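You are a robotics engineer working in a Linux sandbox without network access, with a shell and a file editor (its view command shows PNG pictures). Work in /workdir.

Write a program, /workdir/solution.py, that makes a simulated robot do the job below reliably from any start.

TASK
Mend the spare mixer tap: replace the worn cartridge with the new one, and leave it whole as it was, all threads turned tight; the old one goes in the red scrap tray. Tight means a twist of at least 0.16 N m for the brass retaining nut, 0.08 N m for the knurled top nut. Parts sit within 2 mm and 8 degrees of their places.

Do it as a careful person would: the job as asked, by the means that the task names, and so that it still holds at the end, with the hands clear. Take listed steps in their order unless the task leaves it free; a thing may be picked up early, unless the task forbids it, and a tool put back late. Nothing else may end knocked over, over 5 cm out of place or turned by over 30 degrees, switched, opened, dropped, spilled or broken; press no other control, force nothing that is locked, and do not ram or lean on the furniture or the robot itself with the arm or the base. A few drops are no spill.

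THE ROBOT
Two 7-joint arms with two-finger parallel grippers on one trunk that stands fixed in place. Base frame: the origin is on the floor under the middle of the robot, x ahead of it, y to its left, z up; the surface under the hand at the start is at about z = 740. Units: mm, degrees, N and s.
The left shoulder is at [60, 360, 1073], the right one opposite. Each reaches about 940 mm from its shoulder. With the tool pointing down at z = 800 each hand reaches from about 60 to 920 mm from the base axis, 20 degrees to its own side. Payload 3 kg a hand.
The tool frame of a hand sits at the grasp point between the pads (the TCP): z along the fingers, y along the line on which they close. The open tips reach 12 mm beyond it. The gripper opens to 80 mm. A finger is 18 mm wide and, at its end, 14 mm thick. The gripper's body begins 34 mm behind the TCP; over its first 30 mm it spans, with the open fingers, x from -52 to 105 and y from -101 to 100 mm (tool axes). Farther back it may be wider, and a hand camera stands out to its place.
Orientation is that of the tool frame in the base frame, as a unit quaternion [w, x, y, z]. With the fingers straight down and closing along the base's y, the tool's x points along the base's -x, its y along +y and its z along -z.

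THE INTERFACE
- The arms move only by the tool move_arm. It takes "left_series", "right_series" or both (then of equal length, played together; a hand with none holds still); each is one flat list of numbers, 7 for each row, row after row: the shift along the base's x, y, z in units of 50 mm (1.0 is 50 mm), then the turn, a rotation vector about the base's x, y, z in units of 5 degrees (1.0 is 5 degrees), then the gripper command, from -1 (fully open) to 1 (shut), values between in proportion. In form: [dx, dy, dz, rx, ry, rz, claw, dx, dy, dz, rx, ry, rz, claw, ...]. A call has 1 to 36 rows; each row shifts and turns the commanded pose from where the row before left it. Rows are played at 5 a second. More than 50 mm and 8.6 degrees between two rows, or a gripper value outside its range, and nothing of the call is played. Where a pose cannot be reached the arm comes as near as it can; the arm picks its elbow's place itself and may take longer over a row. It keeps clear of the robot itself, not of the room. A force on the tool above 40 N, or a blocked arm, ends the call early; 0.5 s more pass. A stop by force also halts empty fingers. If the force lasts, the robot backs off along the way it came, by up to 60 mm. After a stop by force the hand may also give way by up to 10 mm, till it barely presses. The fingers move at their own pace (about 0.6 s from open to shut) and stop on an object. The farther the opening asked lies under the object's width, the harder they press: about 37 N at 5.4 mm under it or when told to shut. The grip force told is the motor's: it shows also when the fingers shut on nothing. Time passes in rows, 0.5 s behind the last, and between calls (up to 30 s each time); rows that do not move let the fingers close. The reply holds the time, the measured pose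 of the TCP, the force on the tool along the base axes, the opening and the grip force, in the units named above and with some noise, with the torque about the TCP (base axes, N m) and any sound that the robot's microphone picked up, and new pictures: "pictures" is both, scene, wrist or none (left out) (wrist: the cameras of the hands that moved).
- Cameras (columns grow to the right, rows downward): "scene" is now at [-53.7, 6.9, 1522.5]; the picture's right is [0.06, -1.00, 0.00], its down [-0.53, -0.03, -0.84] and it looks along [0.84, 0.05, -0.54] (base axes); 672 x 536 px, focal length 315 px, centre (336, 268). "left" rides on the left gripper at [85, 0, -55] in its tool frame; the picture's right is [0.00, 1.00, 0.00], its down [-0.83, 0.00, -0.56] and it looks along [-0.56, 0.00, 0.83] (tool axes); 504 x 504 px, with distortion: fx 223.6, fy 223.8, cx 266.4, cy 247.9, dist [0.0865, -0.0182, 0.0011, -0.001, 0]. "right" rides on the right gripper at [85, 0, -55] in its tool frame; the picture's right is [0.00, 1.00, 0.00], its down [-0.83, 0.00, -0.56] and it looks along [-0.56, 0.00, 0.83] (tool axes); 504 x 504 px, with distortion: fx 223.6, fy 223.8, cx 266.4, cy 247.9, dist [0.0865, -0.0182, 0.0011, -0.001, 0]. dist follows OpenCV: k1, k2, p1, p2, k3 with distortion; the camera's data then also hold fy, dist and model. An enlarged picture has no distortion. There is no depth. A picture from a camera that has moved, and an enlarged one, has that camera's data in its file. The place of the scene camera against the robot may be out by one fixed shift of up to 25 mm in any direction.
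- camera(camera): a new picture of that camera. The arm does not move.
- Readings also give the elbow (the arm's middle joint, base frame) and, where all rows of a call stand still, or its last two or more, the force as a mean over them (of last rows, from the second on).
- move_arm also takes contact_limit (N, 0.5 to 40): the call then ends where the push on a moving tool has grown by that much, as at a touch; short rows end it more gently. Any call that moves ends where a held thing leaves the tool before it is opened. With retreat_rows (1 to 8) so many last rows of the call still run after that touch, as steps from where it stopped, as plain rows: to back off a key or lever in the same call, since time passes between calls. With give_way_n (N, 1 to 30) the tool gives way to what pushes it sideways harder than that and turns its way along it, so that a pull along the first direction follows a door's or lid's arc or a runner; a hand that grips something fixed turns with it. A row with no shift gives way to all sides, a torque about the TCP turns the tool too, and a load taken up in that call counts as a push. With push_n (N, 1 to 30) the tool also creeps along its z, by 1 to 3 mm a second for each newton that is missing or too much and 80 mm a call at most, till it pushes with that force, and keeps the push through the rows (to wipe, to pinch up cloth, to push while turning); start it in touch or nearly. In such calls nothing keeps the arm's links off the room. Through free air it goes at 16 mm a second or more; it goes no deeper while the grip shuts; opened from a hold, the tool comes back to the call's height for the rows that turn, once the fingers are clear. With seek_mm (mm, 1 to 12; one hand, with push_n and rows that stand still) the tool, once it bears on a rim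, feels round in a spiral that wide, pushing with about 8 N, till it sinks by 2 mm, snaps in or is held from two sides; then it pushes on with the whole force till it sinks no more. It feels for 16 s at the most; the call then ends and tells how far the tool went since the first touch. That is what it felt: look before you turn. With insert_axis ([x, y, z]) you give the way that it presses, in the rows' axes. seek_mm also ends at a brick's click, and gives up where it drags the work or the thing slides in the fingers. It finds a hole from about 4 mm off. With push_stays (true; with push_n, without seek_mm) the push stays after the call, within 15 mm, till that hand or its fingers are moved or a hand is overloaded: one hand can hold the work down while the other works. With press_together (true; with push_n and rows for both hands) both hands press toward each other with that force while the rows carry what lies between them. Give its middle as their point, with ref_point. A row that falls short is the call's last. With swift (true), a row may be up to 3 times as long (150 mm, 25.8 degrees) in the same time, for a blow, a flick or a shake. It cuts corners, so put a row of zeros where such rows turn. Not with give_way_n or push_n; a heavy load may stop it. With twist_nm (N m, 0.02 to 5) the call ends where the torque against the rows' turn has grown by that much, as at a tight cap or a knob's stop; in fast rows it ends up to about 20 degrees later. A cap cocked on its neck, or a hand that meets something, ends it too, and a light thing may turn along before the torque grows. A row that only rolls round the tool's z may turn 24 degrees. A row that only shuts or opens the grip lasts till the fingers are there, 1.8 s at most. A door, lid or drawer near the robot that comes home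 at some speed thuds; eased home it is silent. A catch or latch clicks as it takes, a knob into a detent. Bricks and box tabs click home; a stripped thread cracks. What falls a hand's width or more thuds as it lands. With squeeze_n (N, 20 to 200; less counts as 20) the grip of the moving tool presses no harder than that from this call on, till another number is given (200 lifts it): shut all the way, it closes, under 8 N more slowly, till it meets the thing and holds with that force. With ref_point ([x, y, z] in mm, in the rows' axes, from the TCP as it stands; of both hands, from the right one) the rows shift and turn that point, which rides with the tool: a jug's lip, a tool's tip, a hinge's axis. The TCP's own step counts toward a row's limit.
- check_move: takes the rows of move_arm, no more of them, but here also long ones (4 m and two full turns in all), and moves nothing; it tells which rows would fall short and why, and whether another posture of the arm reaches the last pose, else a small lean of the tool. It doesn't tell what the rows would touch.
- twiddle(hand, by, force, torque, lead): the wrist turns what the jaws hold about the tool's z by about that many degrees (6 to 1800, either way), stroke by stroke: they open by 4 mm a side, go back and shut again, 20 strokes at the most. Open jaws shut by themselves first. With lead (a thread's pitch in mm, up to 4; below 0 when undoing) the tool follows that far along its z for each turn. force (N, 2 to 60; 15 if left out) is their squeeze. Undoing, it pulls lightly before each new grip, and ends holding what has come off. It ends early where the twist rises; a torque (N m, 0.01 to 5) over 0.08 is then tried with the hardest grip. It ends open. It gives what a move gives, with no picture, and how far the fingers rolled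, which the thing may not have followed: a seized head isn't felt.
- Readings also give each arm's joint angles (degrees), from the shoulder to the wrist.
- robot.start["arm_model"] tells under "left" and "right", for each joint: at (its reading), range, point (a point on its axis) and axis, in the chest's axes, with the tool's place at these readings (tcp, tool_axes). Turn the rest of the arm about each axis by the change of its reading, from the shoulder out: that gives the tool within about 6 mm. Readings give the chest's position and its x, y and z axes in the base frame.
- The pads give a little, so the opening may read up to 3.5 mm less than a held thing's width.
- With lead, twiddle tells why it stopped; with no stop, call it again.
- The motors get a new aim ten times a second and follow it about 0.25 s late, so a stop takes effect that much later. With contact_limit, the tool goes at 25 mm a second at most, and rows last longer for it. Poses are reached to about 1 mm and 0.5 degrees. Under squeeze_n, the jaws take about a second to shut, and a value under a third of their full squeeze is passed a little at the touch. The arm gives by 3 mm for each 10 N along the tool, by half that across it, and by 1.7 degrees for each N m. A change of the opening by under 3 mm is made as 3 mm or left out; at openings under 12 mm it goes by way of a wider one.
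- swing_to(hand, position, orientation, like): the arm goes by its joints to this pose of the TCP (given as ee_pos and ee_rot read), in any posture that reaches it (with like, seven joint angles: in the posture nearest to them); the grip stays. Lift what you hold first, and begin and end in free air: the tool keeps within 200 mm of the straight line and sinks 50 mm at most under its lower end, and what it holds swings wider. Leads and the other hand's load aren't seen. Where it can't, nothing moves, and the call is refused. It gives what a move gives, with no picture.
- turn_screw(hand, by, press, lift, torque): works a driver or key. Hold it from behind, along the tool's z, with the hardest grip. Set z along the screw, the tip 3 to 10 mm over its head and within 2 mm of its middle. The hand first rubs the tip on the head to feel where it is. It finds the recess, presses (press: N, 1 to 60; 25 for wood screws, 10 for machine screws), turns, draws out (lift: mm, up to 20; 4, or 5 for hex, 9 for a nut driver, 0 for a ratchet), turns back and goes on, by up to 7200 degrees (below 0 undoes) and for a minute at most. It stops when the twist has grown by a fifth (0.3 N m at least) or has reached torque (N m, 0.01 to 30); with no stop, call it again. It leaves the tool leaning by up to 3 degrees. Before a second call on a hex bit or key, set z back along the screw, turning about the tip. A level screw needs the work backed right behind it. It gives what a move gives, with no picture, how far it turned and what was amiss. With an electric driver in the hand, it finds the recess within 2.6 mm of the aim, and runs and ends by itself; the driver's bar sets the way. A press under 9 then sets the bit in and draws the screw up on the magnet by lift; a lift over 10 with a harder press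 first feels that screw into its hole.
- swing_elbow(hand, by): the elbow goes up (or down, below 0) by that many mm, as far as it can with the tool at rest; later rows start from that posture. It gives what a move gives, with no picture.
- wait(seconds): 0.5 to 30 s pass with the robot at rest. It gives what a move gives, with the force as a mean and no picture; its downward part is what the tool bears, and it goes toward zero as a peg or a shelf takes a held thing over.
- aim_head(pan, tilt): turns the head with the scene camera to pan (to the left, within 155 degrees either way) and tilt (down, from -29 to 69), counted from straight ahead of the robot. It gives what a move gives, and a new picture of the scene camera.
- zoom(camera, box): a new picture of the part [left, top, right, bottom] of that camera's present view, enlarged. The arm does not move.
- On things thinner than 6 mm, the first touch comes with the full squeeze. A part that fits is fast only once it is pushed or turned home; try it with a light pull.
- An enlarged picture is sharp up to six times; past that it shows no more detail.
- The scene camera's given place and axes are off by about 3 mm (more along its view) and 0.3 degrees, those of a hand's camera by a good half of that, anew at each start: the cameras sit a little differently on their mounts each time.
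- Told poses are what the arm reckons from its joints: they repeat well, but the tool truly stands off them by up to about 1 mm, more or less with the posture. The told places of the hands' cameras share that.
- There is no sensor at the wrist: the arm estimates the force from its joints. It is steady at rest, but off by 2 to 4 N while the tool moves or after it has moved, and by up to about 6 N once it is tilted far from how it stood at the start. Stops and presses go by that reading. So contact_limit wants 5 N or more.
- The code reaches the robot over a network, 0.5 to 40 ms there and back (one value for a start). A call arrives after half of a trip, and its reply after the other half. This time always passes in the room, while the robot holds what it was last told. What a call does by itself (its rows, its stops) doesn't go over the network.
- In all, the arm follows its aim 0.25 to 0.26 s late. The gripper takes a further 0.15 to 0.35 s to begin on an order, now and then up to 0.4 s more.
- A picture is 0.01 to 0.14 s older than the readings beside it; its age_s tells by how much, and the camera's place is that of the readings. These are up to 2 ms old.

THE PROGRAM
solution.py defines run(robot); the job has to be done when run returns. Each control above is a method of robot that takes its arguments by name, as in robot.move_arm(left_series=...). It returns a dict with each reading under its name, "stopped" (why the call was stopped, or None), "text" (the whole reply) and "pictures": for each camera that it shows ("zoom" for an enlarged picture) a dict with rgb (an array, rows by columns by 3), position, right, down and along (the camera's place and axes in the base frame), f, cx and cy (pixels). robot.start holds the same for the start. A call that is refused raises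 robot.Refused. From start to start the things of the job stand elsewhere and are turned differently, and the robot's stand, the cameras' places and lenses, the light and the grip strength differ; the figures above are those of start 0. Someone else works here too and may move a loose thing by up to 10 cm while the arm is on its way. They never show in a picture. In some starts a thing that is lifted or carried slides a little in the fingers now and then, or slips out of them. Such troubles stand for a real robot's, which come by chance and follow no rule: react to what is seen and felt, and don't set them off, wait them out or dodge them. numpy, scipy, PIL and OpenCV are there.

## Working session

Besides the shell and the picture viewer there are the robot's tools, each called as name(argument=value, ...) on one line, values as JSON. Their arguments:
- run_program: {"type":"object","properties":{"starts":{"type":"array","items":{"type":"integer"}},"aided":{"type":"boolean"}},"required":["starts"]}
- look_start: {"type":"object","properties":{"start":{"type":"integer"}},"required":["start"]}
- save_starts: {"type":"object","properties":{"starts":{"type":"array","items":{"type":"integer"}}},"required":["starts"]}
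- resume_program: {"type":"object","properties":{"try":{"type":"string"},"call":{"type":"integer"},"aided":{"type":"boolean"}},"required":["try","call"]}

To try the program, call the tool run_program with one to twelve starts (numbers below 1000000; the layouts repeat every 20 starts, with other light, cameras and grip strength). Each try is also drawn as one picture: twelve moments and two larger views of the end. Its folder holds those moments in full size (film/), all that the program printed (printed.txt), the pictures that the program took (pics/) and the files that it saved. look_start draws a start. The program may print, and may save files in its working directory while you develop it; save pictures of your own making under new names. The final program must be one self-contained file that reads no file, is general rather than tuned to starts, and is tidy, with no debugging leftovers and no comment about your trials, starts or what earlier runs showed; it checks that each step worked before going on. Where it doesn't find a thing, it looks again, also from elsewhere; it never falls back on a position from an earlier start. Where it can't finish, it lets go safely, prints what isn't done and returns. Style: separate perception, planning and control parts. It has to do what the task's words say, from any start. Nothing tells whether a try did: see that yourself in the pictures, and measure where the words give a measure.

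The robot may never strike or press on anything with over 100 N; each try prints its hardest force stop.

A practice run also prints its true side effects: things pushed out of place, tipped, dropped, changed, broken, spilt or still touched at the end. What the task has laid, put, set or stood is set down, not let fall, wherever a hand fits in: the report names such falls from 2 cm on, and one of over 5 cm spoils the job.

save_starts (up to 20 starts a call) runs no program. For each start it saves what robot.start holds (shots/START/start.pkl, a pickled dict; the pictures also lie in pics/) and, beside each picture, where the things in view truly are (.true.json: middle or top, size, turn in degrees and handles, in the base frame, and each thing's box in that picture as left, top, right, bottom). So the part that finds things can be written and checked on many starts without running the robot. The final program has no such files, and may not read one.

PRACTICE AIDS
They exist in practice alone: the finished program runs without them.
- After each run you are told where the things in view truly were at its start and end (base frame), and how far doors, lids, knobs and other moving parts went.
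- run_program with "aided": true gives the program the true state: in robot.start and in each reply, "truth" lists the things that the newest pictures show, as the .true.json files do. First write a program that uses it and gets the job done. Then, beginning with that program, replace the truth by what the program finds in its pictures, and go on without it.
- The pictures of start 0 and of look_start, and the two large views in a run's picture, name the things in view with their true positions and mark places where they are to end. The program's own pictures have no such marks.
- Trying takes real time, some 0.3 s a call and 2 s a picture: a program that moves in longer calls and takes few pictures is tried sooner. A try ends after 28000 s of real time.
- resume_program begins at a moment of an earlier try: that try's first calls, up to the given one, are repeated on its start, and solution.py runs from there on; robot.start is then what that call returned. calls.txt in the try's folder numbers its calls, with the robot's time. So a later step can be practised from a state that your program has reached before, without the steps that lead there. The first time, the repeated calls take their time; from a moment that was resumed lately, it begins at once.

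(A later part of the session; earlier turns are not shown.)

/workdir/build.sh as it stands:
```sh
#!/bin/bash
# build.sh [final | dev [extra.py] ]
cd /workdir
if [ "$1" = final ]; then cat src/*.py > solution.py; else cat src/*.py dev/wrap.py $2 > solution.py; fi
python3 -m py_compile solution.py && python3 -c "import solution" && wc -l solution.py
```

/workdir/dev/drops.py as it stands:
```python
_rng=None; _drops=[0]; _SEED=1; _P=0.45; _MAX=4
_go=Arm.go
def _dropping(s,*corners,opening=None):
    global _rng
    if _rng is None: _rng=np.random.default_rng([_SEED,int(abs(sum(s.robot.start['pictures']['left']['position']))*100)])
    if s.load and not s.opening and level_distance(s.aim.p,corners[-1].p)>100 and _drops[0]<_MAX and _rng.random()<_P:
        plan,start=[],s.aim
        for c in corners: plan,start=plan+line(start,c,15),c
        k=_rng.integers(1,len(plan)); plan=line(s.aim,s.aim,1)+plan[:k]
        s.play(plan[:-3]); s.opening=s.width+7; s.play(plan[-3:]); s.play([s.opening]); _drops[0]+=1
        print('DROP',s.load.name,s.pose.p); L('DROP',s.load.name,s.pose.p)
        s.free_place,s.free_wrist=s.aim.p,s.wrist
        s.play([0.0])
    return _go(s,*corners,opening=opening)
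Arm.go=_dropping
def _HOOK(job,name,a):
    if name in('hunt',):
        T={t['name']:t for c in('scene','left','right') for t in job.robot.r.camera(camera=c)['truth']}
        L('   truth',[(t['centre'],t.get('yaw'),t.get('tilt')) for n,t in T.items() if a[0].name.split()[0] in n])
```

```bash
cd /workdir && ls dev && sed -i 's/_SEED=1; _P=0.45; _MAX=4/_SEED=2; _P=0.3; _MAX=3/' dev/drops.py && head -3 dev/drops.py && ./build.sh dev dev/drops.py
```

```text
a1.py
core.py
data.py
drops.py
e1.py
e2.py
ed.py
h2.py
handle.py
heights.py
levercases.py
levertest.py
lib0.py
m1.py
m2.py
m3.py
m4.py
m5.py
m6.py
m7.py
m8.py
mock.py
n1.py
n2.py
n3.py
pads.py
pull.py
sets.py
setup1.py
stats.py
t1.py
t9.py
tape.py
tune.py
turns.py
u1.py
u2.py
u3.py
u4.py
v1.py
wrap.py
x.py
x1.py
_rng=None; _drops=[0]; _SEED=2; _P=0.3; _MAX=3
_go=Arm.go
def _dropping(s,*corners,opening=None):
1983 solution.py
```

run_program(starts=[100,101,102,103,104,105,106,107,108,109], aided=true)

```text
start 100: the program ran to its end; ended at 4310 s after 1177 calls; force stops 0; side effects: none; picture: runs/052_start100/film.png
truly, at the start (base frame, mm): spare mixer tap middle [813.0, 119.0, 803.0], turned -93.0 degrees; new cartridge middle [839.0, 378.0, 785.0], turned -93.0 degrees; tap lever middle [792.0, 120.0, 897.0], turned -93.0 degrees; dome cover middle [824.0, 118.0, 877.0], turned -93.0 degrees; knurled top nut middle [824.0, 118.0, 907.0], turned -93.0 degrees; red scrap tray top [823.0, -185.0, 743.0], turned -68.0 degrees; scrap tray middle [823.0, -185.0, 752.0], turned -68.0 degrees
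truly, at the end (base frame, mm): 
Setback: the lever slipped out of the fingers
DROP dome cover [619.1  10.8 890.7]
Setback: the dome cover slipped out of the fingers
DROP brass nut [782.3 161.3 940.3]
Setback: the brass nut slipped out of the fingers
DROP new cartridge [824.2 221.8 938.8]
Setback: the new cartridge slipped out of the fingers
Setback: something is in the way where the new cartridge is to stand
Setback: the new cartridge slipped out of the fingers
Setback: the new cartridge is nowhere to be seen
Setback: the new cartridge is nowhere to be seen
Setback: the new cartridge is nowhere to be seen
Setback: the new cartridge is nowhere to be seen
Setback: the new cartridge is nowhere to be seen
Setback: the new cartridge is nowhere to be seen
Setback: the new cartridge is nowhere to be seen
Setback: the new cartridge is nowhere to be seen
Setback: the new cartridge is nowhere to be seen
Setback: the new cartridge is nowhere to be seen
Setback: the new cartridge is nowhere to be seen
Not done: install the new cartridge, install the brass nut, install the dome cover, install the lever, install the top nut, recheck the lever.

start 101: the program ran to its end; ended at 4181 s after 1068 calls; force stops 0; side effects: bt worn was dropped, not set down; bt worn does not stay where it was left; picture: runs/052_start101/film.png
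truly, at the start (base frame, mm): spare mixer tap middle [723.0, 177.0, 802.0], turned -83.0 degrees; new cartridge middle [703.0, 431.0, 784.0], turned -87.0 degrees; tap lever middle [702.0, 174.0, 895.0], turned -83.0 degrees; dome cover middle [734.0, 178.0, 875.0], turned -83.0 degrees; knurled top nut middle [734.0, 178.0, 905.0], turned -83.0 degrees; red scrap tray top [751.0, -114.0, 742.0], turned -81.0 degrees; spares tray middle [703.0, 431.0, 747.0], turned -87.0 degrees; scrap tray middle [751.0, -114.0, 750.0], turned -81.0 degrees
truly, at the end (base frame, mm): spare mixer tap middle [723.0, 177.0, 802.0], turned -83.0 degrees; new cartridge middle [703.0, 431.0, 784.0], turned -87.0 degrees; tap lever middle [516.0, 32.0, 749.0], turned -84.0 degrees; brass retaining nut middle [533.0, 171.0, 746.0], turned -84.0 degrees; dome cover middle [508.0, 387.0, 747.0], turned -83.0 degrees; knurled top nut middle [521.0, 279.0, 744.0], turned -82.0 degrees; worn cartridge middle [353.0, -467.0, 760.0], turned -146.0 degrees; red scrap tray top [785.0, -233.0, 742.0], turned -33.0 degrees; spares tray middle [703.0, 431.0, 747.0], turned -87.0 degrees
DROP worn cartridge [727.8 134.8 940.9]
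Setback: the worn cartridge slipped out of the fingers
Setback: the worn cartridge is nowhere to be seen
DROP worn cartridge [752.1   6.4 888.1]
Setback: the worn cartridge slipped out of the fingers
Setback: the worn cartridge is nowhere to be seen
Setback: the worn cartridge is nowhere to be seen
Setback: the worn cartridge is nowhere to be seen
Setback: the worn cartridge is nowhere to be seen
Setback: the worn cartridge is nowhere to be seen
Setback: the worn cartridge is nowhere to be seen
Setback: the worn cartridge is nowhere to be seen
Setback: the worn cartridge is nowhere to be seen
Setback: the worn cartridge is nowhere to be seen
Setback: the worn cartridge is nowhere to be seen
Setback: the worn cartridge is nowhere to be seen
Not done: scrap the worn cartridge, install the new cartridge, install the brass nut, install the dome cover, install the lever, install the top nut, recheck the lever.

start 102: the program ran to its end; ended at 844 s after 554 calls; force stops 0; side effects: none; picture: runs/052_start102/film.png
truly, at the start (base frame, mm): spare mixer tap middle [799.0, 135.0, 804.0], turned -92.0 degrees; new cartridge middle [824.0, 402.0, 786.0], turned -81.0 degrees; tap lever middle [778.0, 136.0, 897.0], turned -92.0 degrees; dome cover middle [810.0, 135.0, 877.0], turned -92.0 degrees; knurled top nut middle [810.0, 135.0, 907.0], turned -92.0 degrees; red scrap tray top [806.0, -174.0, 744.0], turned -99.0 degrees; scrap tray middle [806.0, -174.0, 752.0], turned -99.0 degrees; spares tray middle [824.0, 402.0, 749.0], turned -81.0 degrees
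truly, at the end (base frame, mm): spare mixer tap middle [799.0, 135.0, 804.0], turned -92.0 degrees; tap lever middle [778.0, 135.0, 897.0], turned -92.0 degrees; dome cover middle [810.0, 135.0, 877.0], turned -151.0 degrees; knurled top nut middle [810.0, 135.0, 907.0], turned -91.0 degrees; worn cartridge middle [782.0, -210.0, 761.0], turned -92.0 degrees; red scrap tray top [810.0, -175.0, 744.0], turned -100.0 degrees
Setback: the lever slipped out of the fingers
Setback: the left arm fell short of its goal
DROP worn cartridge [ 776.2 -115.5  886.4]
Setback: the worn cartridge slipped out of the fingers
DROP brass nut [612.  157.  865.6]
Setback: the brass nut slipped out of the fingers
DROP dome cover [619.3 365.3 917.6]
Setback: the dome cover slipped out of the fingers
Setback: the dome cover is not where it was
The tap is mended, and the worn cartridge is in the scrap tray.

start 103: the program ran to its end; ended at 4417 s after 1086 calls; force stops 0; side effects: bt worn was dropped, not set down; picture: runs/052_start103/film.png
truly, at the start (base frame, mm): spare mixer tap middle [734.0, 190.0, 802.0], turned -91.0 degrees; new cartridge middle [747.0, 453.0, 784.0], turned -90.0 degrees; tap lever middle [713.0, 190.0, 896.0], turned -91.0 degrees; dome cover middle [745.0, 190.0, 875.0], turned -91.0 degrees; knurled top nut middle [745.0, 190.0, 906.0], turned -91.0 degrees; red scrap tray top [750.0, -121.0, 742.0], turned -72.0 degrees
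truly, at the end (base frame, mm): spare mixer tap middle [746.0, 312.0, 802.0], turned -122.0 degrees; new cartridge middle [768.0, 513.0, 784.0], turned -107.0 degrees; tap lever middle [510.0, 74.0, 750.0], turned -90.0 degrees; brass retaining nut middle [545.0, 209.0, 747.0], turned -91.0 degrees; dome cover middle [549.0, 418.0, 747.0], turned -91.0 degrees; knurled top nut middle [546.0, 313.0, 745.0], turned -79.0 degrees; worn cartridge middle [655.0, 237.0, 756.0], turned 28.0 degrees; red scrap tray top [750.0, -121.0, 742.0], turned -72.0 degrees
DROP worn cartridge [719.9  44.5 942. ]
Setback: the worn cartridge slipped out of the fingers
Setback: the worn cartridge is nowhere to be seen
Setback: the worn cartridge is nowhere to be seen
Setback: the worn cartridge is nowhere to be seen
Setback: the worn cartridge is nowhere to be seen
Setback: the worn cartridge is nowhere to be seen
Setback: the worn cartridge is nowhere to be seen
Setback: the worn cartridge is nowhere to be seen
Setback: the worn cartridge is nowhere to be seen
Setback: the worn cartridge is nowhere to be seen
Setback: the worn cartridge is nowhere to be seen
Setback: the worn cartridge is nowhere to be seen
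Setback: the worn cartridge is nowhere to be seen
Setback: the worn cartridge is nowhere to be seen
Not done: scrap the worn cartridge, install the new cartridge, install the brass nut, install the dome cover, install the lever, install the top nut, recheck the lever.

start 104: the program ran to its end; ended at 641 s after 256 calls; force stops 0; side effects: bt worn was dropped, not set down; picture: runs/052_start104/film.png
truly, at the start (base frame, mm): spare mixer tap middle [812.0, 121.0, 797.0], turned -95.0 degrees; new cartridge middle [844.0, 381.0, 779.0], turned -92.0 degrees; tap lever middle [791.0, 123.0, 890.0], turned -95.0 degrees; dome cover middle [823.0, 120.0, 870.0], turned -95.0 degrees; knurled top nut middle [823.0, 120.0, 900.0], turned -95.0 degrees; red scrap tray top [811.0, -179.0, 737.0], turned -113.0 degrees; spares tray middle [844.0, 381.0, 742.0], turned -92.0 degrees; scrap tray middle [811.0, -179.0, 745.0], turned -113.0 degrees
truly, at the end (base frame, mm): spare mixer tap middle [812.0, 121.0, 797.0], turned -95.0 degrees; new cartridge middle [844.0, 381.0, 779.0], turned -92.0 degrees; tap lever middle [580.0, 23.0, 744.0], turned -95.0 degrees; brass retaining nut middle [627.0, 154.0, 741.0], turned -95.0 degrees; dome cover middle [746.0, 247.0, 742.0], turned 69.0 degrees; knurled top nut middle [636.0, 260.0, 739.0], turned -96.0 degrees; worn cartridge middle [853.0, -30.0, 750.0], turned -91.0 degrees; red scrap tray top [811.0, -179.0, 737.0], turned -113.0 degrees
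DROP dome cover [748.4 224.6 930.1]
Setback: the dome cover slipped out of the fingers
DROP worn cartridge [731.3 -46.5 935.9]
Setback: the worn cartridge slipped out of the fingers
Setback: there is no room for a hand at the worn cartridge
Setback: there is no room for a hand at the worn cartridge
Setback: there is no room for a hand at the worn cartridge
Setback: there is no room for a hand at the worn cartridge
Setback: there is no room for a hand at the worn cartridge
Setback: there is no room for a hand at the worn cartridge
Setback: there is no room for a hand at the worn cartridge
Setback: there is no room for a hand at the worn cartridge
Setback: there is no room for a hand at the worn cartridge
Setback: there is no room for a hand at the worn cartridge
Setback: there is no room for a hand at the worn cartridge
Setback: there is no room for a hand at the worn cartridge
Setback: the right arm fell short of its goal
While clearing the hands: the right arm fell short of its goal
Not done: scrap the worn cartridge, install the new cartridge, install the brass nut, install the dome cover, install the lever, install the top nut, recheck the lever.

start 105: the program ran to its end; ended at 3585 s after 1029 calls; force stops 0; side effects: none; picture: runs/052_start105/film.png
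truly, at the start (base frame, mm): spare mixer tap middle [804.0, 114.0, 794.0], turned -92.0 degrees; new cartridge middle [819.0, 380.0, 776.0], turned -89.0 degrees; tap lever middle [783.0, 115.0, 888.0], turned -92.0 degrees; dome cover middle [815.0, 114.0, 867.0], turned -92.0 degrees; knurled top nut middle [815.0, 114.0, 898.0], turned -92.0 degrees; red scrap tray top [829.0, -186.0, 734.0], turned -83.0 degrees
truly, at the end (base frame, mm): spare mixer tap middle [804.0, 114.0, 794.0], turned -92.0 degrees; new cartridge middle [368.0, 688.0, 714.0], turned 177.0 degrees; tap lever middle [580.0, 1.0, 742.0], turned -91.0 degrees; brass retaining nut middle [616.0, 134.0, 739.0], turned -91.0 degrees; dome cover middle [622.0, 346.0, 739.0], turned -92.0 degrees; knurled top nut middle [618.0, 240.0, 737.0], turned -89.0 degrees; worn cartridge middle [813.0, -225.0, 775.0], turned -92.0 degrees; red scrap tray top [829.0, -186.0, 734.0], turned -83.0 degrees
DROP worn cartridge [ 606.9 -104.7  820.4]
Setback: the worn cartridge slipped out of the fingers
DROP new cartridge [816.3 158.8 931.1]
Setback: the new cartridge slipped out of the fingers
Setback: the fingers met something on the way to the new cartridge
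Setback: the fingers met something on the way to the new cartridge
Setback: something is in the way where the new cartridge is to stand
DROP new cartridge [637.6  -0.1 858.7]
Setback: the new cartridge slipped out of the fingers
Setback: the new cartridge is not where it was
Setback: the new cartridge is nowhere to be seen
Setback: the new cartridge is nowhere to be seen
Setback: the new cartridge is nowhere to be seen
Setback: the new cartridge is nowhere to be seen
Setback: the new cartridge is nowhere to be seen
Setback: the new cartridge is nowhere to be seen
Setback: the new cartridge is nowhere to be seen
Setback: the new cartridge is nowhere to be seen
Not done: install the new cartridge, install the brass nut, install the dome cover, install the lever, install the top nut, recheck the lever.

start 106: the program ran to its end; ended at 926 s after 583 calls; force stops 0; side effects: none; picture: runs/052_start106/film.png
truly, at the start (base frame, mm): spare mixer tap middle [741.0, 76.0, 809.0], turned -90.0 degrees; new cartridge middle [754.0, 347.0, 791.0], turned -84.0 degrees; tap lever middle [720.0, 76.0, 903.0], turned -90.0 degrees; dome cover middle [753.0, 76.0, 882.0], turned -90.0 degrees; knurled top nut middle [753.0, 76.0, 913.0], turned -90.0 degrees; red scrap tray top [778.0, -212.0, 749.0], turned -95.0 degrees; scrap tray middle [778.0, -212.0, 758.0], turned -95.0 degrees
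truly, at the end (base frame, mm): spare mixer tap middle [741.0, 76.0, 809.0], turned -90.0 degrees; tap lever middle [720.0, 76.0, 903.0], turned -90.0 degrees; dome cover middle [753.0, 76.0, 882.0], turned -89.0 degrees; knurled top nut middle [753.0, 76.0, 913.0], turned 101.0 degrees; worn cartridge middle [782.0, -188.0, 790.0], turned -129.0 degrees; red scrap tray top [778.0, -212.0, 749.0], turned -95.0 degrees
Setback: the dome cover is not where it was
DROP top nut [703.2 105.  946.7]
Setback: the top nut slipped out of the fingers
DROP top nut [702.6 110.4 946.5]
Setback: the top nut slipped out of the fingers
DROP top nut [563.3 190.6 859.2]
Setback: the top nut slipped out of the fingers
The tap is mended, and the worn cartridge is in the scrap tray.

start 107: the program ran to its end; ended at 1539 s after 781 calls; force stops 1, the hardest at 40 N; side effects: none; picture: runs/052_start107/film.png
truly, at the start (base frame, mm): spare mixer tap middle [673.0, 99.0, 806.0], turned -91.0 degrees; new cartridge middle [692.0, 387.0, 788.0], turned -87.0 degrees; tap lever middle [652.0, 100.0, 899.0], turned -91.0 degrees; dome cover middle [684.0, 99.0, 879.0], turned -91.0 degrees; knurled top nut middle [684.0, 99.0, 909.0], turned -91.0 degrees; red scrap tray top [699.0, -193.0, 746.0], turned -95.0 degrees; scrap tray middle [699.0, -193.0, 754.0], turned -95.0 degrees; spares tray middle [692.0, 387.0, 751.0], turned -87.0 degrees
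truly, at the end (base frame, mm): spare mixer tap middle [673.0, 100.0, 806.0], turned -92.0 degrees; new cartridge middle [684.0, 99.0, 869.0], turned -89.0 degrees; tap lever middle [651.0, 99.0, 899.0], turned -90.0 degrees; brass retaining nut middle [684.0, 99.0, 873.0], turned -153.0 degrees; dome cover middle [684.0, 99.0, 879.0], turned -61.0 degrees; knurled top nut middle [684.0, 99.0, 909.0], turned -86.0 degrees; worn cartridge middle [673.0, -153.0, 786.0], turned -92.0 degrees; red scrap tray top [699.0, -193.0, 746.0], turned -95.0 degrees; spares tray middle [692.0, 386.0, 751.0], turned -87.0 degrees
DROP lever [517.7   5.8 935.9]
Setback: the lever slipped out of the fingers
DROP dome cover [590.7 207.1 938.7]
Setback: the dome cover slipped out of the fingers
Setback: the dome cover is nowhere to be seen
Setback: the dome cover is nowhere to be seen
Setback: the dome cover is nowhere to be seen
Setback: the fingers shut to 0.0 mm, which is not the dome cover
DROP brass nut [618.6 175.6 942.5]
Setback: the brass nut slipped out of the fingers
Setback: the dome cover is not where it was
The tap is mended, and the worn cartridge is in the scrap tray.

start 108: the program ran to its end; ended at 802 s after 512 calls; force stops 0; side effects: none; picture: runs/052_start108/film.png
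truly, at the start (base frame, mm): spare mixer tap middle [687.0, 71.0, 800.0], turned -92.0 degrees; new cartridge middle [711.0, 341.0, 782.0], turned -88.0 degrees; tap lever middle [666.0, 72.0, 893.0], turned -92.0 degrees; dome cover middle [698.0, 70.0, 873.0], turned -92.0 degrees; knurled top nut middle [698.0, 70.0, 903.0], turned -92.0 degrees; red scrap tray top [703.0, -237.0, 740.0], turned -105.0 degrees; spares tray middle [711.0, 341.0, 745.0], turned -88.0 degrees; scrap tray middle [703.0, -237.0, 748.0], turned -105.0 degrees
truly, at the end (base frame, mm): spare mixer tap middle [687.0, 73.0, 800.0], turned -93.0 degrees; new cartridge middle [698.0, 72.0, 863.0], turned -91.0 degrees; tap lever middle [666.0, 74.0, 893.0], turned -93.0 degrees; brass retaining nut middle [698.0, 72.0, 867.0], turned -93.0 degrees; dome cover middle [698.0, 72.0, 873.0], turned -59.0 degrees; knurled top nut middle [698.0, 72.0, 903.0], turned 1.0 degrees; worn cartridge middle [712.0, -195.0, 780.0], turned -93.0 degrees; red scrap tray top [703.0, -237.0, 740.0], turned -105.0 degrees
DROP top nut [564.8 158.3 932.6]
Setback: the top nut slipped out of the fingers
DROP dome cover [635.1 149.5 934.6]
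Setback: the dome cover slipped out of the fingers
DROP brass nut [508.4 304.5 864. ]
Setback: the brass nut slipped out of the fingers
Setback: the brass nut has shifted in the fingers
The tap is mended, and the worn cartridge is in the scrap tray.

start 109: the program ran to its end; ended at 853 s after 536 calls; force stops 0; side effects: none; picture: runs/052_start109/film.png
truly, at the start (base frame, mm): spare mixer tap middle [691.0, 305.0, 812.0], turned -85.0 degrees; new cartridge middle [682.0, 577.0, 794.0], turned -76.0 degrees; tap lever middle [670.0, 303.0, 906.0], turned -85.0 degrees; dome cover middle [703.0, 306.0, 885.0], turned -85.0 degrees; knurled top nut middle [703.0, 306.0, 916.0], turned -85.0 degrees; red scrap tray top [749.0, 7.0, 752.0], turned -92.0 degrees; scrap tray middle [749.0, 7.0, 761.0], turned -92.0 degrees
truly, at the end (base frame, mm): spare mixer tap middle [692.0, 305.0, 812.0], turned -85.0 degrees; tap lever middle [670.0, 302.0, 906.0], turned -84.0 degrees; dome cover middle [703.0, 306.0, 885.0], turned -62.0 degrees; knurled top nut middle [703.0, 306.0, 916.0], turned 36.0 degrees; worn cartridge middle [728.0, 45.0, 793.0], turned -85.0 degrees; red scrap tray top [749.0, 7.0, 752.0], turned -92.0 degrees
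DROP top nut [493.8 407.7 928. ]
Setback: the top nut slipped out of the fingers
DROP dome cover [558.9 315.7 942. ]
Setback: the dome cover slipped out of the fingers
DROP dome cover [465.9 357.8 960.2]
Setback: the dome cover slipped out of the fingers
The tap is mended, and the worn cartridge is in the scrap tray.
```

```bash
cd /workdir && for s in 100 101 103 104 105; do echo "=== $s"; grep -v '^  [0-9]\|^    #' runs/052_start$s/log.txt | sed -n '/DROP .* cartridge/,$p' | cut -c1-130 | head -42; done
```

```text
=== 100
DROP new cartridge [824.2 221.8 938.8]
! find_tap  the new cartridge slipped out of the fingers
> free_hands 
> hunt new cartridge
   truth []
   = examined [786.41 237.05 753.65] 0.68 [822.81 235.69 757.33] yaw 175.8 tilt 89.7 90
> install new cartridge
> pick_up new cartridge 
   = grip left [773.97 239.36 761.6 ] yaw -4.2 tilt 1.0 spin, lean [-180.  -90.] open 34.8
   = grip left [774.51 239.17 760.17] yaw -4.1 tilt 1.0 spin, lean [-180.  -90.] open 34.8
> set_down left 
   = held new cartridge [-49.23   0.2    4.21] [-126.78   -1.3   126.94]
! set_down left  something is in the way where the new cartridge is to stand
> free_hands 
   = held new cartridge [-48.41   0.18   2.31] [ 128.35   -1.61 -124.27]
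> install new cartridge
> set_down left 
   = held new cartridge [-48.52   0.18   4.25] [ 125.59   -1.98 -126.69]
> hunt new cartridge
   truth []
   = examined [562.05 376.42 753.65] 0.79 [590.36 375.64 756.25] yaw 176.8 tilt 89.6 90
> pick_up new cartridge 
   = grip left [539.18 378.56 759.89] yaw -3.2 tilt 34.6 spin, lean [170. -55.] open 44.8
   = grip left [539.69 378.12 760.07] yaw -3.2 tilt 34.6 spin, lean [170. -55.] open 44.8
> set_down left 
   = held new cartridge [-42.25  -0.23  32.94] [  80.33   -6.33 -151.85]
! set_down left  the new cartridge slipped out of the fingers
> free_hands 
> hunt new cartridge
   truth []
   = examined [459.26 377.53 753.65] 0.0 [402.86 386.53 750.21] yaw -25.7 tilt 42.6 137
   = examined [ 792.47 -140.71  753.65] 0.0 [ 755.   -141.92  755.22] yaw -72.8 tilt 42.8 137
   = examined [622.67  40.47 753.65] 0.0 [611.31   9.96 745.84] yaw -133.1 tilt 18.1 162
   = examined [725.56 340.93 753.65] 0.0 [718.47 343.82 818.7 ] yaw 127.1 tilt 0.3 180
   = examined [549.2  378.7  773.65] 0.0 [543.84 398.29 806.74] yaw -92.4 tilt 25.6 154
   = examined [631.24 249.27 773.65] 0.0 [619.13 260.59 782.96] yaw -69.3 tilt 13.5 167
   = examined [710.23 272.97 773.65] 0.0 [695.08 292.49 822.48] yaw -74.7 tilt 14.8 165
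   = examined [735.26 304.5  773.65] 0.0 [725.36 315.07 774.57] yaw 53.1 tilt 26.8 153
   = examined [838.26 378.73 773.65] 0.0 [819.5  364.73 819.61] yaw -142.6 tilt 1.7 178
! hunt new cartridge the new cartridge is nowhere to be seen
> free_hands 
> hunt new cartridge
=== 101
DROP worn cartridge [727.8 134.8 940.9]
! find_tray left the worn cartridge slipped out of the fingers
> free_hands 
> hunt worn cartridge
   truth [([786.0, 97.0, 778.0], -156.0, 91)]
   = examined [769.8  111.55 780.93] 0.41 [768.56 133.   777.88] yaw -65.3 tilt 89.8 90
   = examined [473.34  54.63 752.43] 0.0 [472.11  30.92 744.71] yaw -176.1 tilt 63.9 116
   = examined [490.13 405.22 752.43] 0.0 [505.34 381.21 754.6 ] yaw 63.9 tilt 19.1 161
   = examined [511.95 196.82 752.43] 0.0 [520.73 170.23 770.3 ] yaw 81.6 tilt 18.4 162
   = examined [727.8  134.8  772.43] 0.25 [748.47 138.84 821.32] yaw 16.0 tilt 0.0 180
   = examined [738.27 132.75 772.43] 0.45 [784.99  97.41 776.42] yaw 115.1 tilt 88.4 88
   = examined [733.42 177.49 880.43] 0.35 [726.59 175.59 870.1 ] yaw 91.5 tilt 28.9 151
   = examined [688.68 172.64 772.43] 0.14 [727.23 183.65 749.64] yaw 16.4 tilt 8.5 8
   = examined [778.16 182.33 772.43] 0.35 [740.5  196.58 826.67] yaw 75.6 tilt 14.1 166
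! hunt worn cartridge the worn cartridge is nowhere to be seen
> free_hands 
> hunt worn cartridge
   truth [([786.0, 97.0, 778.0], -156.0, 91)]
   = examined [769.21 111.87 780.95] 0.63 [768.43 133.42 779.43] yaw -67.8 tilt 88.4 92
> scrap worn cartridge
> pick_up worn cartridge 
   = grip right [787.59  88.21 781.74] yaw 114.0 tilt 21.7 spin, lean [145. -90.] open 44.8
   = grip right [788.54  89.28 780.8 ] yaw 114.8 tilt 20.6 spin, lean [145. -90.] open 44.8
> find_tray right
DROP worn cartridge [752.1   6.4 888.1]
! find_tray right the worn cartridge slipped out of the fingers
> free_hands 
> hunt worn cartridge
   truth [([779.0, 81.0, 765.0], -126.0, 0)]
   = examined [734.21  25.52 752.45] 0.0 [744.34  21.09 718.01] yaw -37.0 tilt 43.9 44
   = examined [471.75  54.87 752.45] 0.0 [479.85  24.22 745.67] yaw -122.8 tilt 12.4 168
   = examined [957.67  87.86 752.45] 0.0 [927.3   67.86 758.71] yaw -172.8 tilt 17.7 162
   = examined [488.08 403.85 752.45] 0.0 [501.97 390.34 767.78] yaw -130.1 tilt 8.3 172
   = examined [752.1    6.4  772.45] 0.0 [776.91  -1.58 744.48] yaw -77.7 tilt 77.3 77
   = examined [738.23 132.81 772.45] 0.11 [733.25 172.07 739.39] yaw 28.6 tilt 12.1 12
   = examined [733.4  177.55 880.45] 0.36 [730.09 178.39 872.16] yaw 48.5 tilt 16.2 164
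   = examined [778.14 182.38 772.45] 0.18 [737.85 194.87 836.43] yaw 160.8 tilt 10.3 170
   = examined [688.66 172.71 772.45] 0.14 [730.32 184.46 748.38] yaw 13.5 tilt 9.5 9
! hunt worn cartridge the worn cartridge is nowhere to be seen
> free_hands 
> hunt worn cartridge
   truth [([353.0, -466.0, 760.0], -144.0, 40)]
=== 103
DROP worn cartridge [719.9  44.5 942. ]
! find_tray left the worn cartridge slipped out of the fingers
> free_hands 
> hunt worn cartridge
   truth [([722.0, 29.0, 750.0], -92.0, 53)]
   = examined [709.9   37.76 752.59] 0.0 [715.66  47.21 757.15] yaw 115.7 tilt 31.8 148
   = examined [ 703.99 -500.62  752.59] 0.28 [ 709.46 -506.08  818.73] yaw -41.1 tilt 0.0 180
   = examined [1036.93 -653.01  752.59] 0.31 [ 983.45 -662.21  807.67] yaw -61.6 tilt 61.2 119
   = examined [ 486.95 -401.29  752.59] 0.25 [ 472.49 -418.93  754.22] yaw 0.1 tilt 85.5 85
   = examined [719.9   44.5  772.59] 0.0 [720.01  50.1  804.7 ] yaw -95.7 tilt 27.5 152
   = examined [743.85 144.55 772.59] 0.14 [748.4  176.98 759.42] yaw 30.8 tilt 0.0 0
   = examined [744.82 189.54 880.59] 0.38 [741.64 191.01 872.26] yaw 107.0 tilt 17.2 163
   = examined [699.83 190.51 772.59] 0.16 [734.57 197.73 756.78] yaw 173.0 tilt 7.0 7
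   = examined [789.81 188.58 772.59] 0.0 [763.3  202.18 730.58] yaw 99.3 tilt 0.0 0
! hunt worn cartridge the worn cartridge is nowhere to be seen
> free_hands 
> hunt worn cartridge
   truth [([722.0, 59.0, 750.0], -140.0, 53)]
   = examined [721.12  62.12 752.59] 0.0 [766.06  81.05 749.84] yaw -165.8 tilt 86.7 87
   = examined [ 708.25 -496.51  752.59] 0.0 [ 761.37 -476.77  728.44] yaw -162.5 tilt 45.5 45
   = examined [1032.67 -643.39  752.59] 0.27 [ 974.26 -624.95  777.87] yaw -50.9 tilt 81.4 99
   = examined [473.09 101.24 752.59] 0.23 [459.71  71.05 765.15] yaw -1.2 tilt 68.1 112
   = examined [719.9   44.5  772.59] 0.26 [734.38  33.54 802.14] yaw -141.5 tilt 33.3 147
   = examined [743.85 144.55 772.59] 0.29 [738.32 160.59 839.59] yaw -135.8 tilt 7.7 172
   = examined [744.82 189.54 880.59] 0.38 [740.82 189.96 871.95] yaw -57.9 tilt 18.5 162
   = examined [699.83 190.51 772.59] 0.3 [715.68 195.74 797.73] yaw -137.1 tilt 39.6 140
   = examined [789.81 188.58 772.59] 0.27 [787.65 197.83 827.67] yaw -66.4 tilt 0.0 180
! hunt worn cartridge the worn cartridge is nowhere to be seen
> free_hands 
> hunt worn cartridge
   truth [([741.0, 78.0, 750.0], 179.0, 53)]
   = examined [739.8   83.6  752.59] 0.0 [781.79  64.2  725.83] yaw -118.1 tilt 49.0 49
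   = examined [ 703.87 -496.73  752.59] 0.0 [ 727.41 -500.68  696.09] yaw -0.3 tilt 39.6 40
   = examined [1031.48 -643.4   752.59] 0.0 [1028.7 -607.8  776.1] yaw 138.6 tilt 57.2 123
   = examined [ 488.56 -400.34  752.59] 0.27 [ 484.68 -420.07  756.8 ] yaw -0.7 tilt 89.8 90
   = examined [719.9   44.5  772.59] 0.18 [719.97  34.45 814.23] yaw -164.2 tilt 33.6 146
   = examined [743.85 144.55 772.59] 0.32 [747.27 178.41 832.73] yaw -128.3 tilt 13.1 167
   = examined [744.82 189.54 880.59] 0.25 [768.92 185.54 774.85] yaw -29.2 tilt 88.9 89
   = examined [699.83 190.51 772.59] 0.2 [698.49 225.39 772.91] yaw -31.0 tilt 85.1 85
   = examined [789.81 188.58 772.59] 0.38 [764.22 197.7  826.4 ] yaw -30.6 tilt 7.8 172
! hunt worn cartridge the worn cartridge is nowhere to be seen
> free_hands 
=== 104
DROP worn cartridge [731.3 -46.5 935.9]
! find_tray left the worn cartridge slipped out of the fingers
> free_hands 
> hunt worn cartridge
   truth [([853.0, -30.0, 750.0], -91.0, 90)]
   = examined [817.5  -30.23 746.74] 0.53 [812.77 -28.91 745.41] yaw -0.8 tilt 88.2 88
   = examined [1511.62 -226.52  746.74] 0.29 [1589.25 -261.36  747.23] yaw -27.5 tilt 87.1 93
   = examined [734.78 213.61 746.74] 0.0 [735.81 243.01 769.19] yaw 126.7 tilt 30.7 149
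   = examined [546.9   53.67 746.74] 0.0 [544.72  22.81 744.26] yaw 172.7 tilt 9.7 170
   = examined [731.3  -46.5  766.74] 0.0 [716.18 -91.93 773.36] yaw 74.2 tilt 45.6 134
   = examined [612.82  20.09 766.74] 0.0 [602.4   20.06 768.1 ] yaw -141.1 tilt 28.5 151
   = examined [818.97  75.14 766.74] 0.0 [789.96  69.97 749.49] yaw 85.1 tilt 79.8 100
   = examined [778.77 124.47 766.74] 0.12 [833.35 131.19 749.48] yaw -154.4 tilt 46.1 46
   = examined [823.53 119.91 874.74] 0.25 [817.39 124.06 868.69] yaw -147.1 tilt 23.7 156
> scrap worn cartridge
> pick_up worn cartridge 
! choose_grip worn cartridge  there is no room for a hand at the worn cartridge
> free_hands 
> scrap worn cartridge
> pick_up worn cartridge 
! choose_grip worn cartridge  there is no room for a hand at the worn cartridge
> free_hands 
> scrap worn cartridge
> pick_up worn cartridge 
! choose_grip worn cartridge  there is no room for a hand at the worn cartridge
> free_hands 
> scrap worn cartridge
> pick_up worn cartridge 
! choose_grip worn cartridge  there is no room for a hand at the worn cartridge
> free_hands 
> scrap worn cartridge
> pick_up worn cartridge 
! choose_grip worn cartridge  there is no room for a hand at the worn cartridge
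> free_hands 
> scrap worn cartridge
> pick_up worn cartridge 
! choose_grip worn cartridge  there is no room for a hand at the worn cartridge
> free_hands 
> scrap worn cartridge
> pick_up worn cartridge 
! choose_grip worn cartridge  there is no room for a hand at the worn cartridge
> free_hands 
=== 105
DROP worn cartridge [ 606.9 -104.7  820.4]
! find_tray right the worn cartridge slipped out of the fingers
> free_hands 
> hunt worn cartridge
   truth [([608.0, -106.0, 771.0], -90.0, 0)]
   = examined [609.08 -94.14 744.59] 0.59 [ 608.39 -107.49  729.43] yaw -0.3 tilt 0.0 0
> scrap worn cartridge
> pick_up worn cartridge 
   = grip right [ 608.39 -107.49  784.93] yaw -0.3 tilt 0.0 spin, lean [0. 0.] open 44.8
   = grip right [ 608.3  -107.28  784.93] yaw -0.4 tilt 0.0 spin, lean [-0.  0.] open 44.8
> find_tray right
> set_down right 
   = held worn cartridge [ 0.03 -0.2  55.61] [-0.11 -0.23 -0.85]
> find_tray right
> install new cartridge
> pick_up new cartridge 
   = grip left [818.65 381.5  789.58] yaw -0.1 tilt 0.0 spin, lean [-0.  0.] open 44.8
   = grip left [818.76 380.22 790.45] yaw 1.1 tilt 0.0 spin, lean [-0.  0.] open 44.8
DROP new cartridge [816.3 158.8 931.1]
! find_tap  the new cartridge slipped out of the fingers
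> free_hands 
> hunt new cartridge
   truth [([821.0, 235.0, 748.0], -3.0, 90)]
   = examined [812.06 225.5  744.54] 0.65 [818.5  194.88 748.27] yaw -92.9 tilt 89.3 91
> install new cartridge
> pick_up new cartridge 
   = grip left [821.13 246.14 750.95] yaw -93.0 tilt 35.7 spin, lean [ 10. -55.] open 44.8
   = grip left [821.61 245.45 750.87] yaw -92.5 tilt 35.7 spin, lean [ 85. -55.] open 44.8
! pick_up new cartridge  the fingers met something on the way to the new cartridge
> free_hands 
> install new cartridge
> pick_up new cartridge 
   = grip left [821.61 245.45 750.87] yaw -92.5 tilt 35.7 spin, lean [ 85. -55.] open 44.8
   = grip left [821.5  245.17 750.88] yaw -92.6 tilt 35.7 spin, lean [ 85. -55.] open 44.8
! pick_up new cartridge  the fingers met something on the way to the new cartridge
> free_hands 
> install new cartridge
> pick_up new cartridge 
   = grip left [821.42 242.89 751.63] yaw -92.6 tilt 2.0 spin, lean [ 85. -90.] open 44.8
   = grip left [821.58 243.05 751.72] yaw -92.7 tilt 1.7 spin, lean [ 85. -90.] open 44.8
> set_down left 
   = held new cartridge [-48.86   0.17   4.36] [ 65.74 -71.43 -65.42]
```

```bash
cd /workdir && sed -n '/DROP new cartridge/,$p' runs/052_start100/log.txt | sed -n '/> set_down/,$p' | grep -v ' wait \|attempt<' | sed -E "s/\{'contact_limit': /cl /; s/q7 [-0-9.]+//; s/ t [0-9.]+//" | cut -c1-210 | head -90
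```

```text
> set_down left 
  249 move l n11  [831.6 379.2 794.5] yaw -3.4 tilt 0.5  F [0.8, -0.3, 0.0] Tz 0.21 w 24.8 g 32.8 
    #251 held_pose<check_load score 0.78 [880.39 376.23 790.19] yaw 176.7 tilt 89.6 (1 guesses 0.1s)
   = held new cartridge [-49.23   0.2    4.21] [-126.78   -1.3   126.94]
  253 move l n5 cl 10} [831.3 379.1 777.3] yaw -3.4 tilt 0.6  F [1.0, -0.4, -0.6] Tz 0.08 w 24.8 g 33.8 ['stopped in row 5 (left hand): the force on the tool changed by as much as was asked; the commanded pose 
! set_down left  something is in the way where the new cartridge is to stand
> free_hands 
  254 move r n1  [ 420.5 -420.3 1090.5] yaw 0.1 tilt 0.1  F [0.2, 0.2, -0.1] Tz 0.2 w 79.9 g 0.0 
    #256 held_pose<check_load score 0.82 [878.93 376.27 775.39] yaw 176.7 tilt 88.0 (1 guesses 0.1s)
   = held new cartridge [-48.41   0.18   2.31] [ 128.35   -1.61 -124.27]
> install new cartridge
> set_down left 
  258 move l n16  [541.4 375.7 788.2] yaw -3.3 tilt 2.0  F [1.3, 0.2, -0.5] Tz 0.14 w 24.8 g 33.4 
    #260 held_pose<check_load score 0.77 [589.68 372.98 782.4 ] yaw 177.0 tilt 87.5 (1 guesses 0.1s)
   = held new cartridge [-48.52   0.18   4.25] [ 125.59   -1.98 -126.69]
  262 move l n6 cl 10} [541.7 375.6 763.2] yaw -3.3 tilt 0.4  F [1.5, 0.7, 0.5] Tz 0.22 w 24.8 g 32.8 
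  263 move l n21 cl 7} [542.  376.  760.4] yaw -3.3 tilt 0.4  F [1.7, 1.0, -0.4] Tz 0.31 w 24.8 g 32.8 ['stopped in row 7 (left hand): the force on the tool changed by as much as was asked; the commanded pose n
  264 move l n4  [541.8 375.8 787.9] yaw -3.3 tilt 0.5  F [2.6, -0.8, -0.8] Tz -0.03 w 40.7 g 0.1 
> hunt new cartridge
   truth []
  265 move l n10  [ 714.3  324.9 1118.7] yaw -3.3 tilt 9.9  F [0.1, -0.3, 0.0] Tz 0.14 w 65.9 g 0.1 
  268 move l n3  [ 572.8  303.5 1119. ] yaw -3.3 tilt 25.1  F [2.7, 1.4, -1.7] Tz 0.14 w 65.9 g 0.0 
  271 move l n5  [ 419.6  420.2 1089.5] yaw 0.2 tilt 0.3  F [1.9, -0.2, 0.0] Tz 0.07 w 65.9 g 0.1 
  272 move r n11  [ 693.1  -75.  1120.7] yaw -3.2 tilt 10.1  F [2.3, -1.0, -0.2] Tz 0.08 w 65.9 g 0.1 
  275 move r n3  [ 555.1  -35.4 1118.3] yaw -3.2 tilt 25.0  F [0.4, -0.7, 1.0] Tz 0.24 w 65.9 g 0.1 
  278 move r n9  [ 419.4 -420.1 1089.3] yaw 0.2 tilt 0.3  F [2.0, -1.9, 0.8] Tz 0.15 w 65.9 g 0.1 
  279 move l n5  [585.7 435.  952.4] yaw -3.3 tilt 0.2  F [1.2, -0.2, 0.4] Tz 0.11 w 65.9 g 0.1 
  282 move l n3  [537.9 317.4 952.4] yaw -3.2 tilt 0.2  F [1.0, 0.4, -0.2] Tz 0.09 w 65.9 g 0.1 
   = examined [562.05 376.42 753.65] 0.79 [590.36 375.64 756.25] yaw 176.8 tilt 89.6 90
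> pick_up new cartridge 
   = grip left [539.18 378.56 759.89] yaw -3.2 tilt 34.6 spin, lean [170. -55.] open 44.8
  286 move l n6  [511.8 379.9 799.5] yaw -3.6 tilt 34.7  F [-0.9, -0.4, 1.2] Tz 0.18 w 65.9 g 0.1 
    #288 fit_part<measure_loose score 0.78 [590.82 375.37 756.45] yaw 176.9 tilt 89.6 (1 guesses 0.1s)
  289 move l n7  [ 419.5  420.4 1090.1] yaw 0.2 tilt 0.3  F [0.9, 0.9, -0.3] Tz 0.13 w 65.9 g 0.0 
   = grip left [539.69 378.12 760.07] yaw -3.2 tilt 34.6 spin, lean [170. -55.] open 44.8
  291 move l n7  [512.7 379.2 799. ] yaw -3.3 tilt 34.8  F [0.6, -0.8, 0.7] Tz 0.17 w 65.9 g 0.1 
  292 move l n2  [518.8 378.7 790. ] yaw -3.3 tilt 34.7  F [0.2, -0.9, -1.0] Tz 0.25 w 44.6 g 0.1 
  294 move l n10 cl 10} [540.4 378.7 759.8] yaw -3.3 tilt 34.7  F [0.5, -0.7, -0.1] Tz 0.13 w 44.6 g 0.2 
  295 move l n1 {'squeeze_n': 200} [540.7 378.7 759.8] yaw -3.3 tilt 34.7  F [-0.2, -0.3, -0.1] Tz 0.1 w 25.6 g 33.9 
  296 move l n4 cl 15} [540.4 379.1 765.9] yaw -3.3 tilt 34.7  F [0.0, -1.3, -1.0] Tz 0.16 w 25.6 g 32.7 
> set_down left 
  297 move l n13  [ 421.2  420.3 1089.6] yaw 0.3 tilt 0.2  F [2.1, 0.6, -0.2] Tz 0.12 w 25.6 g 32.9 
  299 move l n16  [548.9 379.1 817. ] yaw 89.7 tilt 55.0  F [0.2, 1.0, 0.0] Tz 0.17 w 25.6 g 33.4 
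    #301 held_pose<check_load score 0.48 [549.16 376.47 763.6 ] yaw -81.1 tilt 0.8 (1 guesses 0.1s)
    #302 held_pose<check_load score 0.54 [545.57 375.94 763.4 ] yaw -80.4 tilt 3.9 (60 guesses 0.3s)
   = held new cartridge [-42.25  -0.23  32.94] [  80.33   -6.33 -151.85]
  303 move l n16  [ 420.8  420.6 1090.6] yaw 0.1 tilt 0.2  F [1.6, 0.6, -0.2] Tz 0.11 w 25.6 g 33.0 
  305 move l n16  [549.1 379.4 819.9] yaw 90.2 tilt 55.0  F [-0.2, 2.2, -1.0] Tz 0.12 w 25.6 g 32.6 
  306 move l n5 cl 10} [549.2 378.7 799.1] yaw 90.1 tilt 54.9  F [0.5, 2.0, 0.4] Tz 0.16 w 0.0 g 25.3 ['stopped in row 5 (left hand): the held thing left the tool; the commanded pose is now the measured one']
! set_down left  the new cartridge slipped out of the fingers
> free_hands 
  307 move l n3  [549.3 378.8 820.7] yaw 90.9 tilt 54.9  F [1.8, 0.8, -1.3] Tz -0.36 w 15.8 g 0.1 
  308 move r n1  [ 420.2 -419.2 1089.3] yaw 0.2 tilt 0.1  F [0.7, -1.2, 0.5] Tz 0.11 w 79.9 g 0.0 
> hunt new cartridge
   truth []
  309 move l n14  [ 420.6  420.4 1089.8] yaw -0.3 tilt 0.1  F [1.1, 0.0, -0.7] Tz -0.03 w 15.8 g 0.0 
  310 move l n8  [ 715.2  325.8 1118.4] yaw -3.4 tilt 10.1  F [2.9, 1.1, -0.5] Tz 0.28 w 66.6 g 0.2 
  313 move l n7  [ 420.7  420.6 1089.1] yaw -0.0 tilt 0.4  F [0.9, 0.1, -1.5] Tz 0.03 w 66.6 g 0.2 
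  314 move l n5  [ 574.4  303.4 1119.6] yaw -3.4 tilt 25.2  F [3.3, 1.2, -1.4] Tz 0.04 w 66.6 g 0.0 
  317 move l n5  [ 420.3  420.2 1089.5] yaw -0.0 tilt 0.0  F [1.2, 0.0, -0.2] Tz 0.13 w 66.6 g 0.0 
  318 move r n11  [ 692.6  -73.4 1119.3] yaw -2.8 tilt 9.9  F [0.9, -0.9, 1.8] Tz -0.14 w 65.9 g 0.1 
  321 move r n3  [ 553.9  -35.9 1118.7] yaw -3.3 tilt 24.8  F [2.0, -0.9, 0.3] Tz 0.17 w 65.9 g 0.0 
  324 move r n9  [ 420.  -419.8 1089.9] yaw 0.2 tilt 0.4  F [0.6, -0.7, 0.8] Tz 0.09 w 65.9 g 0.0 
  325 move l n4  [483.1 436.2 953.2] yaw -3.2 tilt 0.3  F [2.0, -1.1, 0.5] Tz 0.15 w 66.6 g 0.1 
  328 move l n4  [ 420.1  420.6 1089. ] yaw -0.0 tilt 0.1  F [0.5, -0.7, -1.5] Tz 0.08 w 66.6 g 0.0 
  329 move l n4  [435.1 319.4 952.7] yaw -3.4 tilt 0.6  F [2.3, 0.2, 0.7] Tz 0.18 w 66.6 g 0.1 
   = examined [459.26 377.53 753.65] 0.0 [402.86 386.53 750.21] yaw -25.7 tilt 42.6 137
  332 move l n4  [ 419.9  419.9 1089.7] yaw -0.2 tilt 0.4  F [1.2, 0.2, -0.3] Tz 0.09 w 66.6 g 0.1 
  333 move r n11  [801.7 -94.2 952.9] yaw -3.3 tilt 0.3  F [1.4, 0.1, 1.3] Tz -0.06 w 65.9 g 0.1 
  336 move r n3  [ 783.3 -198.5  952.7] yaw -3.3 tilt 0.2  F [1.1, -1.7, 1.1] Tz 0.06 w 65.9 g 0.1 
   = examined [ 792.47 -140.71  753.65] 0.0 [ 755.   -141.92  755.22] yaw -72.8 tilt 42.8 137
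  339 move r n10  [ 420.  -420.3 1089.8] yaw -0.2 tilt 0.3  F [1.0, -2.9, 0.0] Tz 0.1 w 65.9 g 0.0 
  340 move l n9  [645.6  99.4 951.8] yaw -3.2 tilt 0.2  F [1.9, 0.5, 0.0] Tz 0.08 w 66.6 g 0.2 
  343 move l n9  [ 419.1  419.5 1089.2] yaw -0.5 tilt 0.2  F [1.3, -0.8, -0.5] Tz 0.12 w 66.6 g 0.1 
  344 move l n11  [598.2 -17.9 952.5] yaw -3.3 tilt 0.2  F [1.4, -0.4, -0.7] Tz 0.13 w 66.6 g 0.0 
   = examined [622.67  40.47 753.65] 0.0 [611.31   9.96 745.84] yaw -133.1 tilt 18.1 162
  347 move l n11  [ 419.2  419.9 1089. ] yaw -0.2 tilt 0.4  F [0.7, 0.1, -0.6] Tz 0.09 w 66.6 g 0.1 
  348 move l n8  [748.9 399.8 952.7] yaw -3.7 tilt 0.3  F [0.0, 0.3, 0.9] Tz -0.01 w 66.6 g 0.0 
  351 move l n8  [ 419.7  420.  1089.7] yaw -0.2 tilt 0.3  F [0.7, -0.6, -0.1] Tz 0.0 w 66.6 g 0.0 
  352 move l n8  [701.2 282.  952.6] yaw -3.6 tilt 0.0  F [1.0, 0.0, 0.1] Tz 0.13 w 66.6 g 0.0 
   = examined [725.56 340.93 753.65] 0.0 [718.47 343.82 818.7 ] yaw 127.1 tilt 0.3 180
  355 move l n8  [ 420.3  419.7 1089.4] yaw 0.1 tilt 0.3  F [0.4, 0.1, -0.5] Tz 0.12 w 66.6 g 0.1 
  356 move l n5  [572.4 437.7 952.7] yaw -3.2 tilt 0.0  F [2.0, 0.1, -0.4] Tz 0.19 w 66.6 g 0.0 
  359 move l n5  [ 420.6  420.2 1089.5] yaw -0.2 tilt 0.3  F [0.0, -0.4, -0.3] Tz 0.03 w 66.6 g 0.0 
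  360 move l n5  [526.1 319.8 952.6] yaw -3.3 tilt 0.5  F [0.8, -1.2, 0.8] Tz 0.07 w 66.6 g 0.1 
   = examined [549.2  378.7  773.65] 0.0 [543.84 398.29 806.74] yaw -92.4 tilt 25.6 154
  363 move l n5  [ 419.6  419.3 1089.5] yaw -0.3 tilt 0.6  F [1.3, -1.1, 0.3] Tz 0.31 w 66.6 g 0.1 
  364 move l n7  [654.9 308.7 952.8] yaw -3.6 tilt 0.5  F [1.0, 1.0, -0.5] Tz 0.09 w 66.6 g 0.1 
  367 move l n7  [ 419.3  419.4 1090. ] yaw -0.3 tilt 0.4  F [1.1, -0.5, -1.0] Tz 0.11 w 66.6 g 0.2 
  368 move l n7  [606.4 190.4 953. ] yaw -3.6 tilt 0.1  F [1.0, -0.8, 1.8] Tz 0.16 w 66.6 g 0.0 
```

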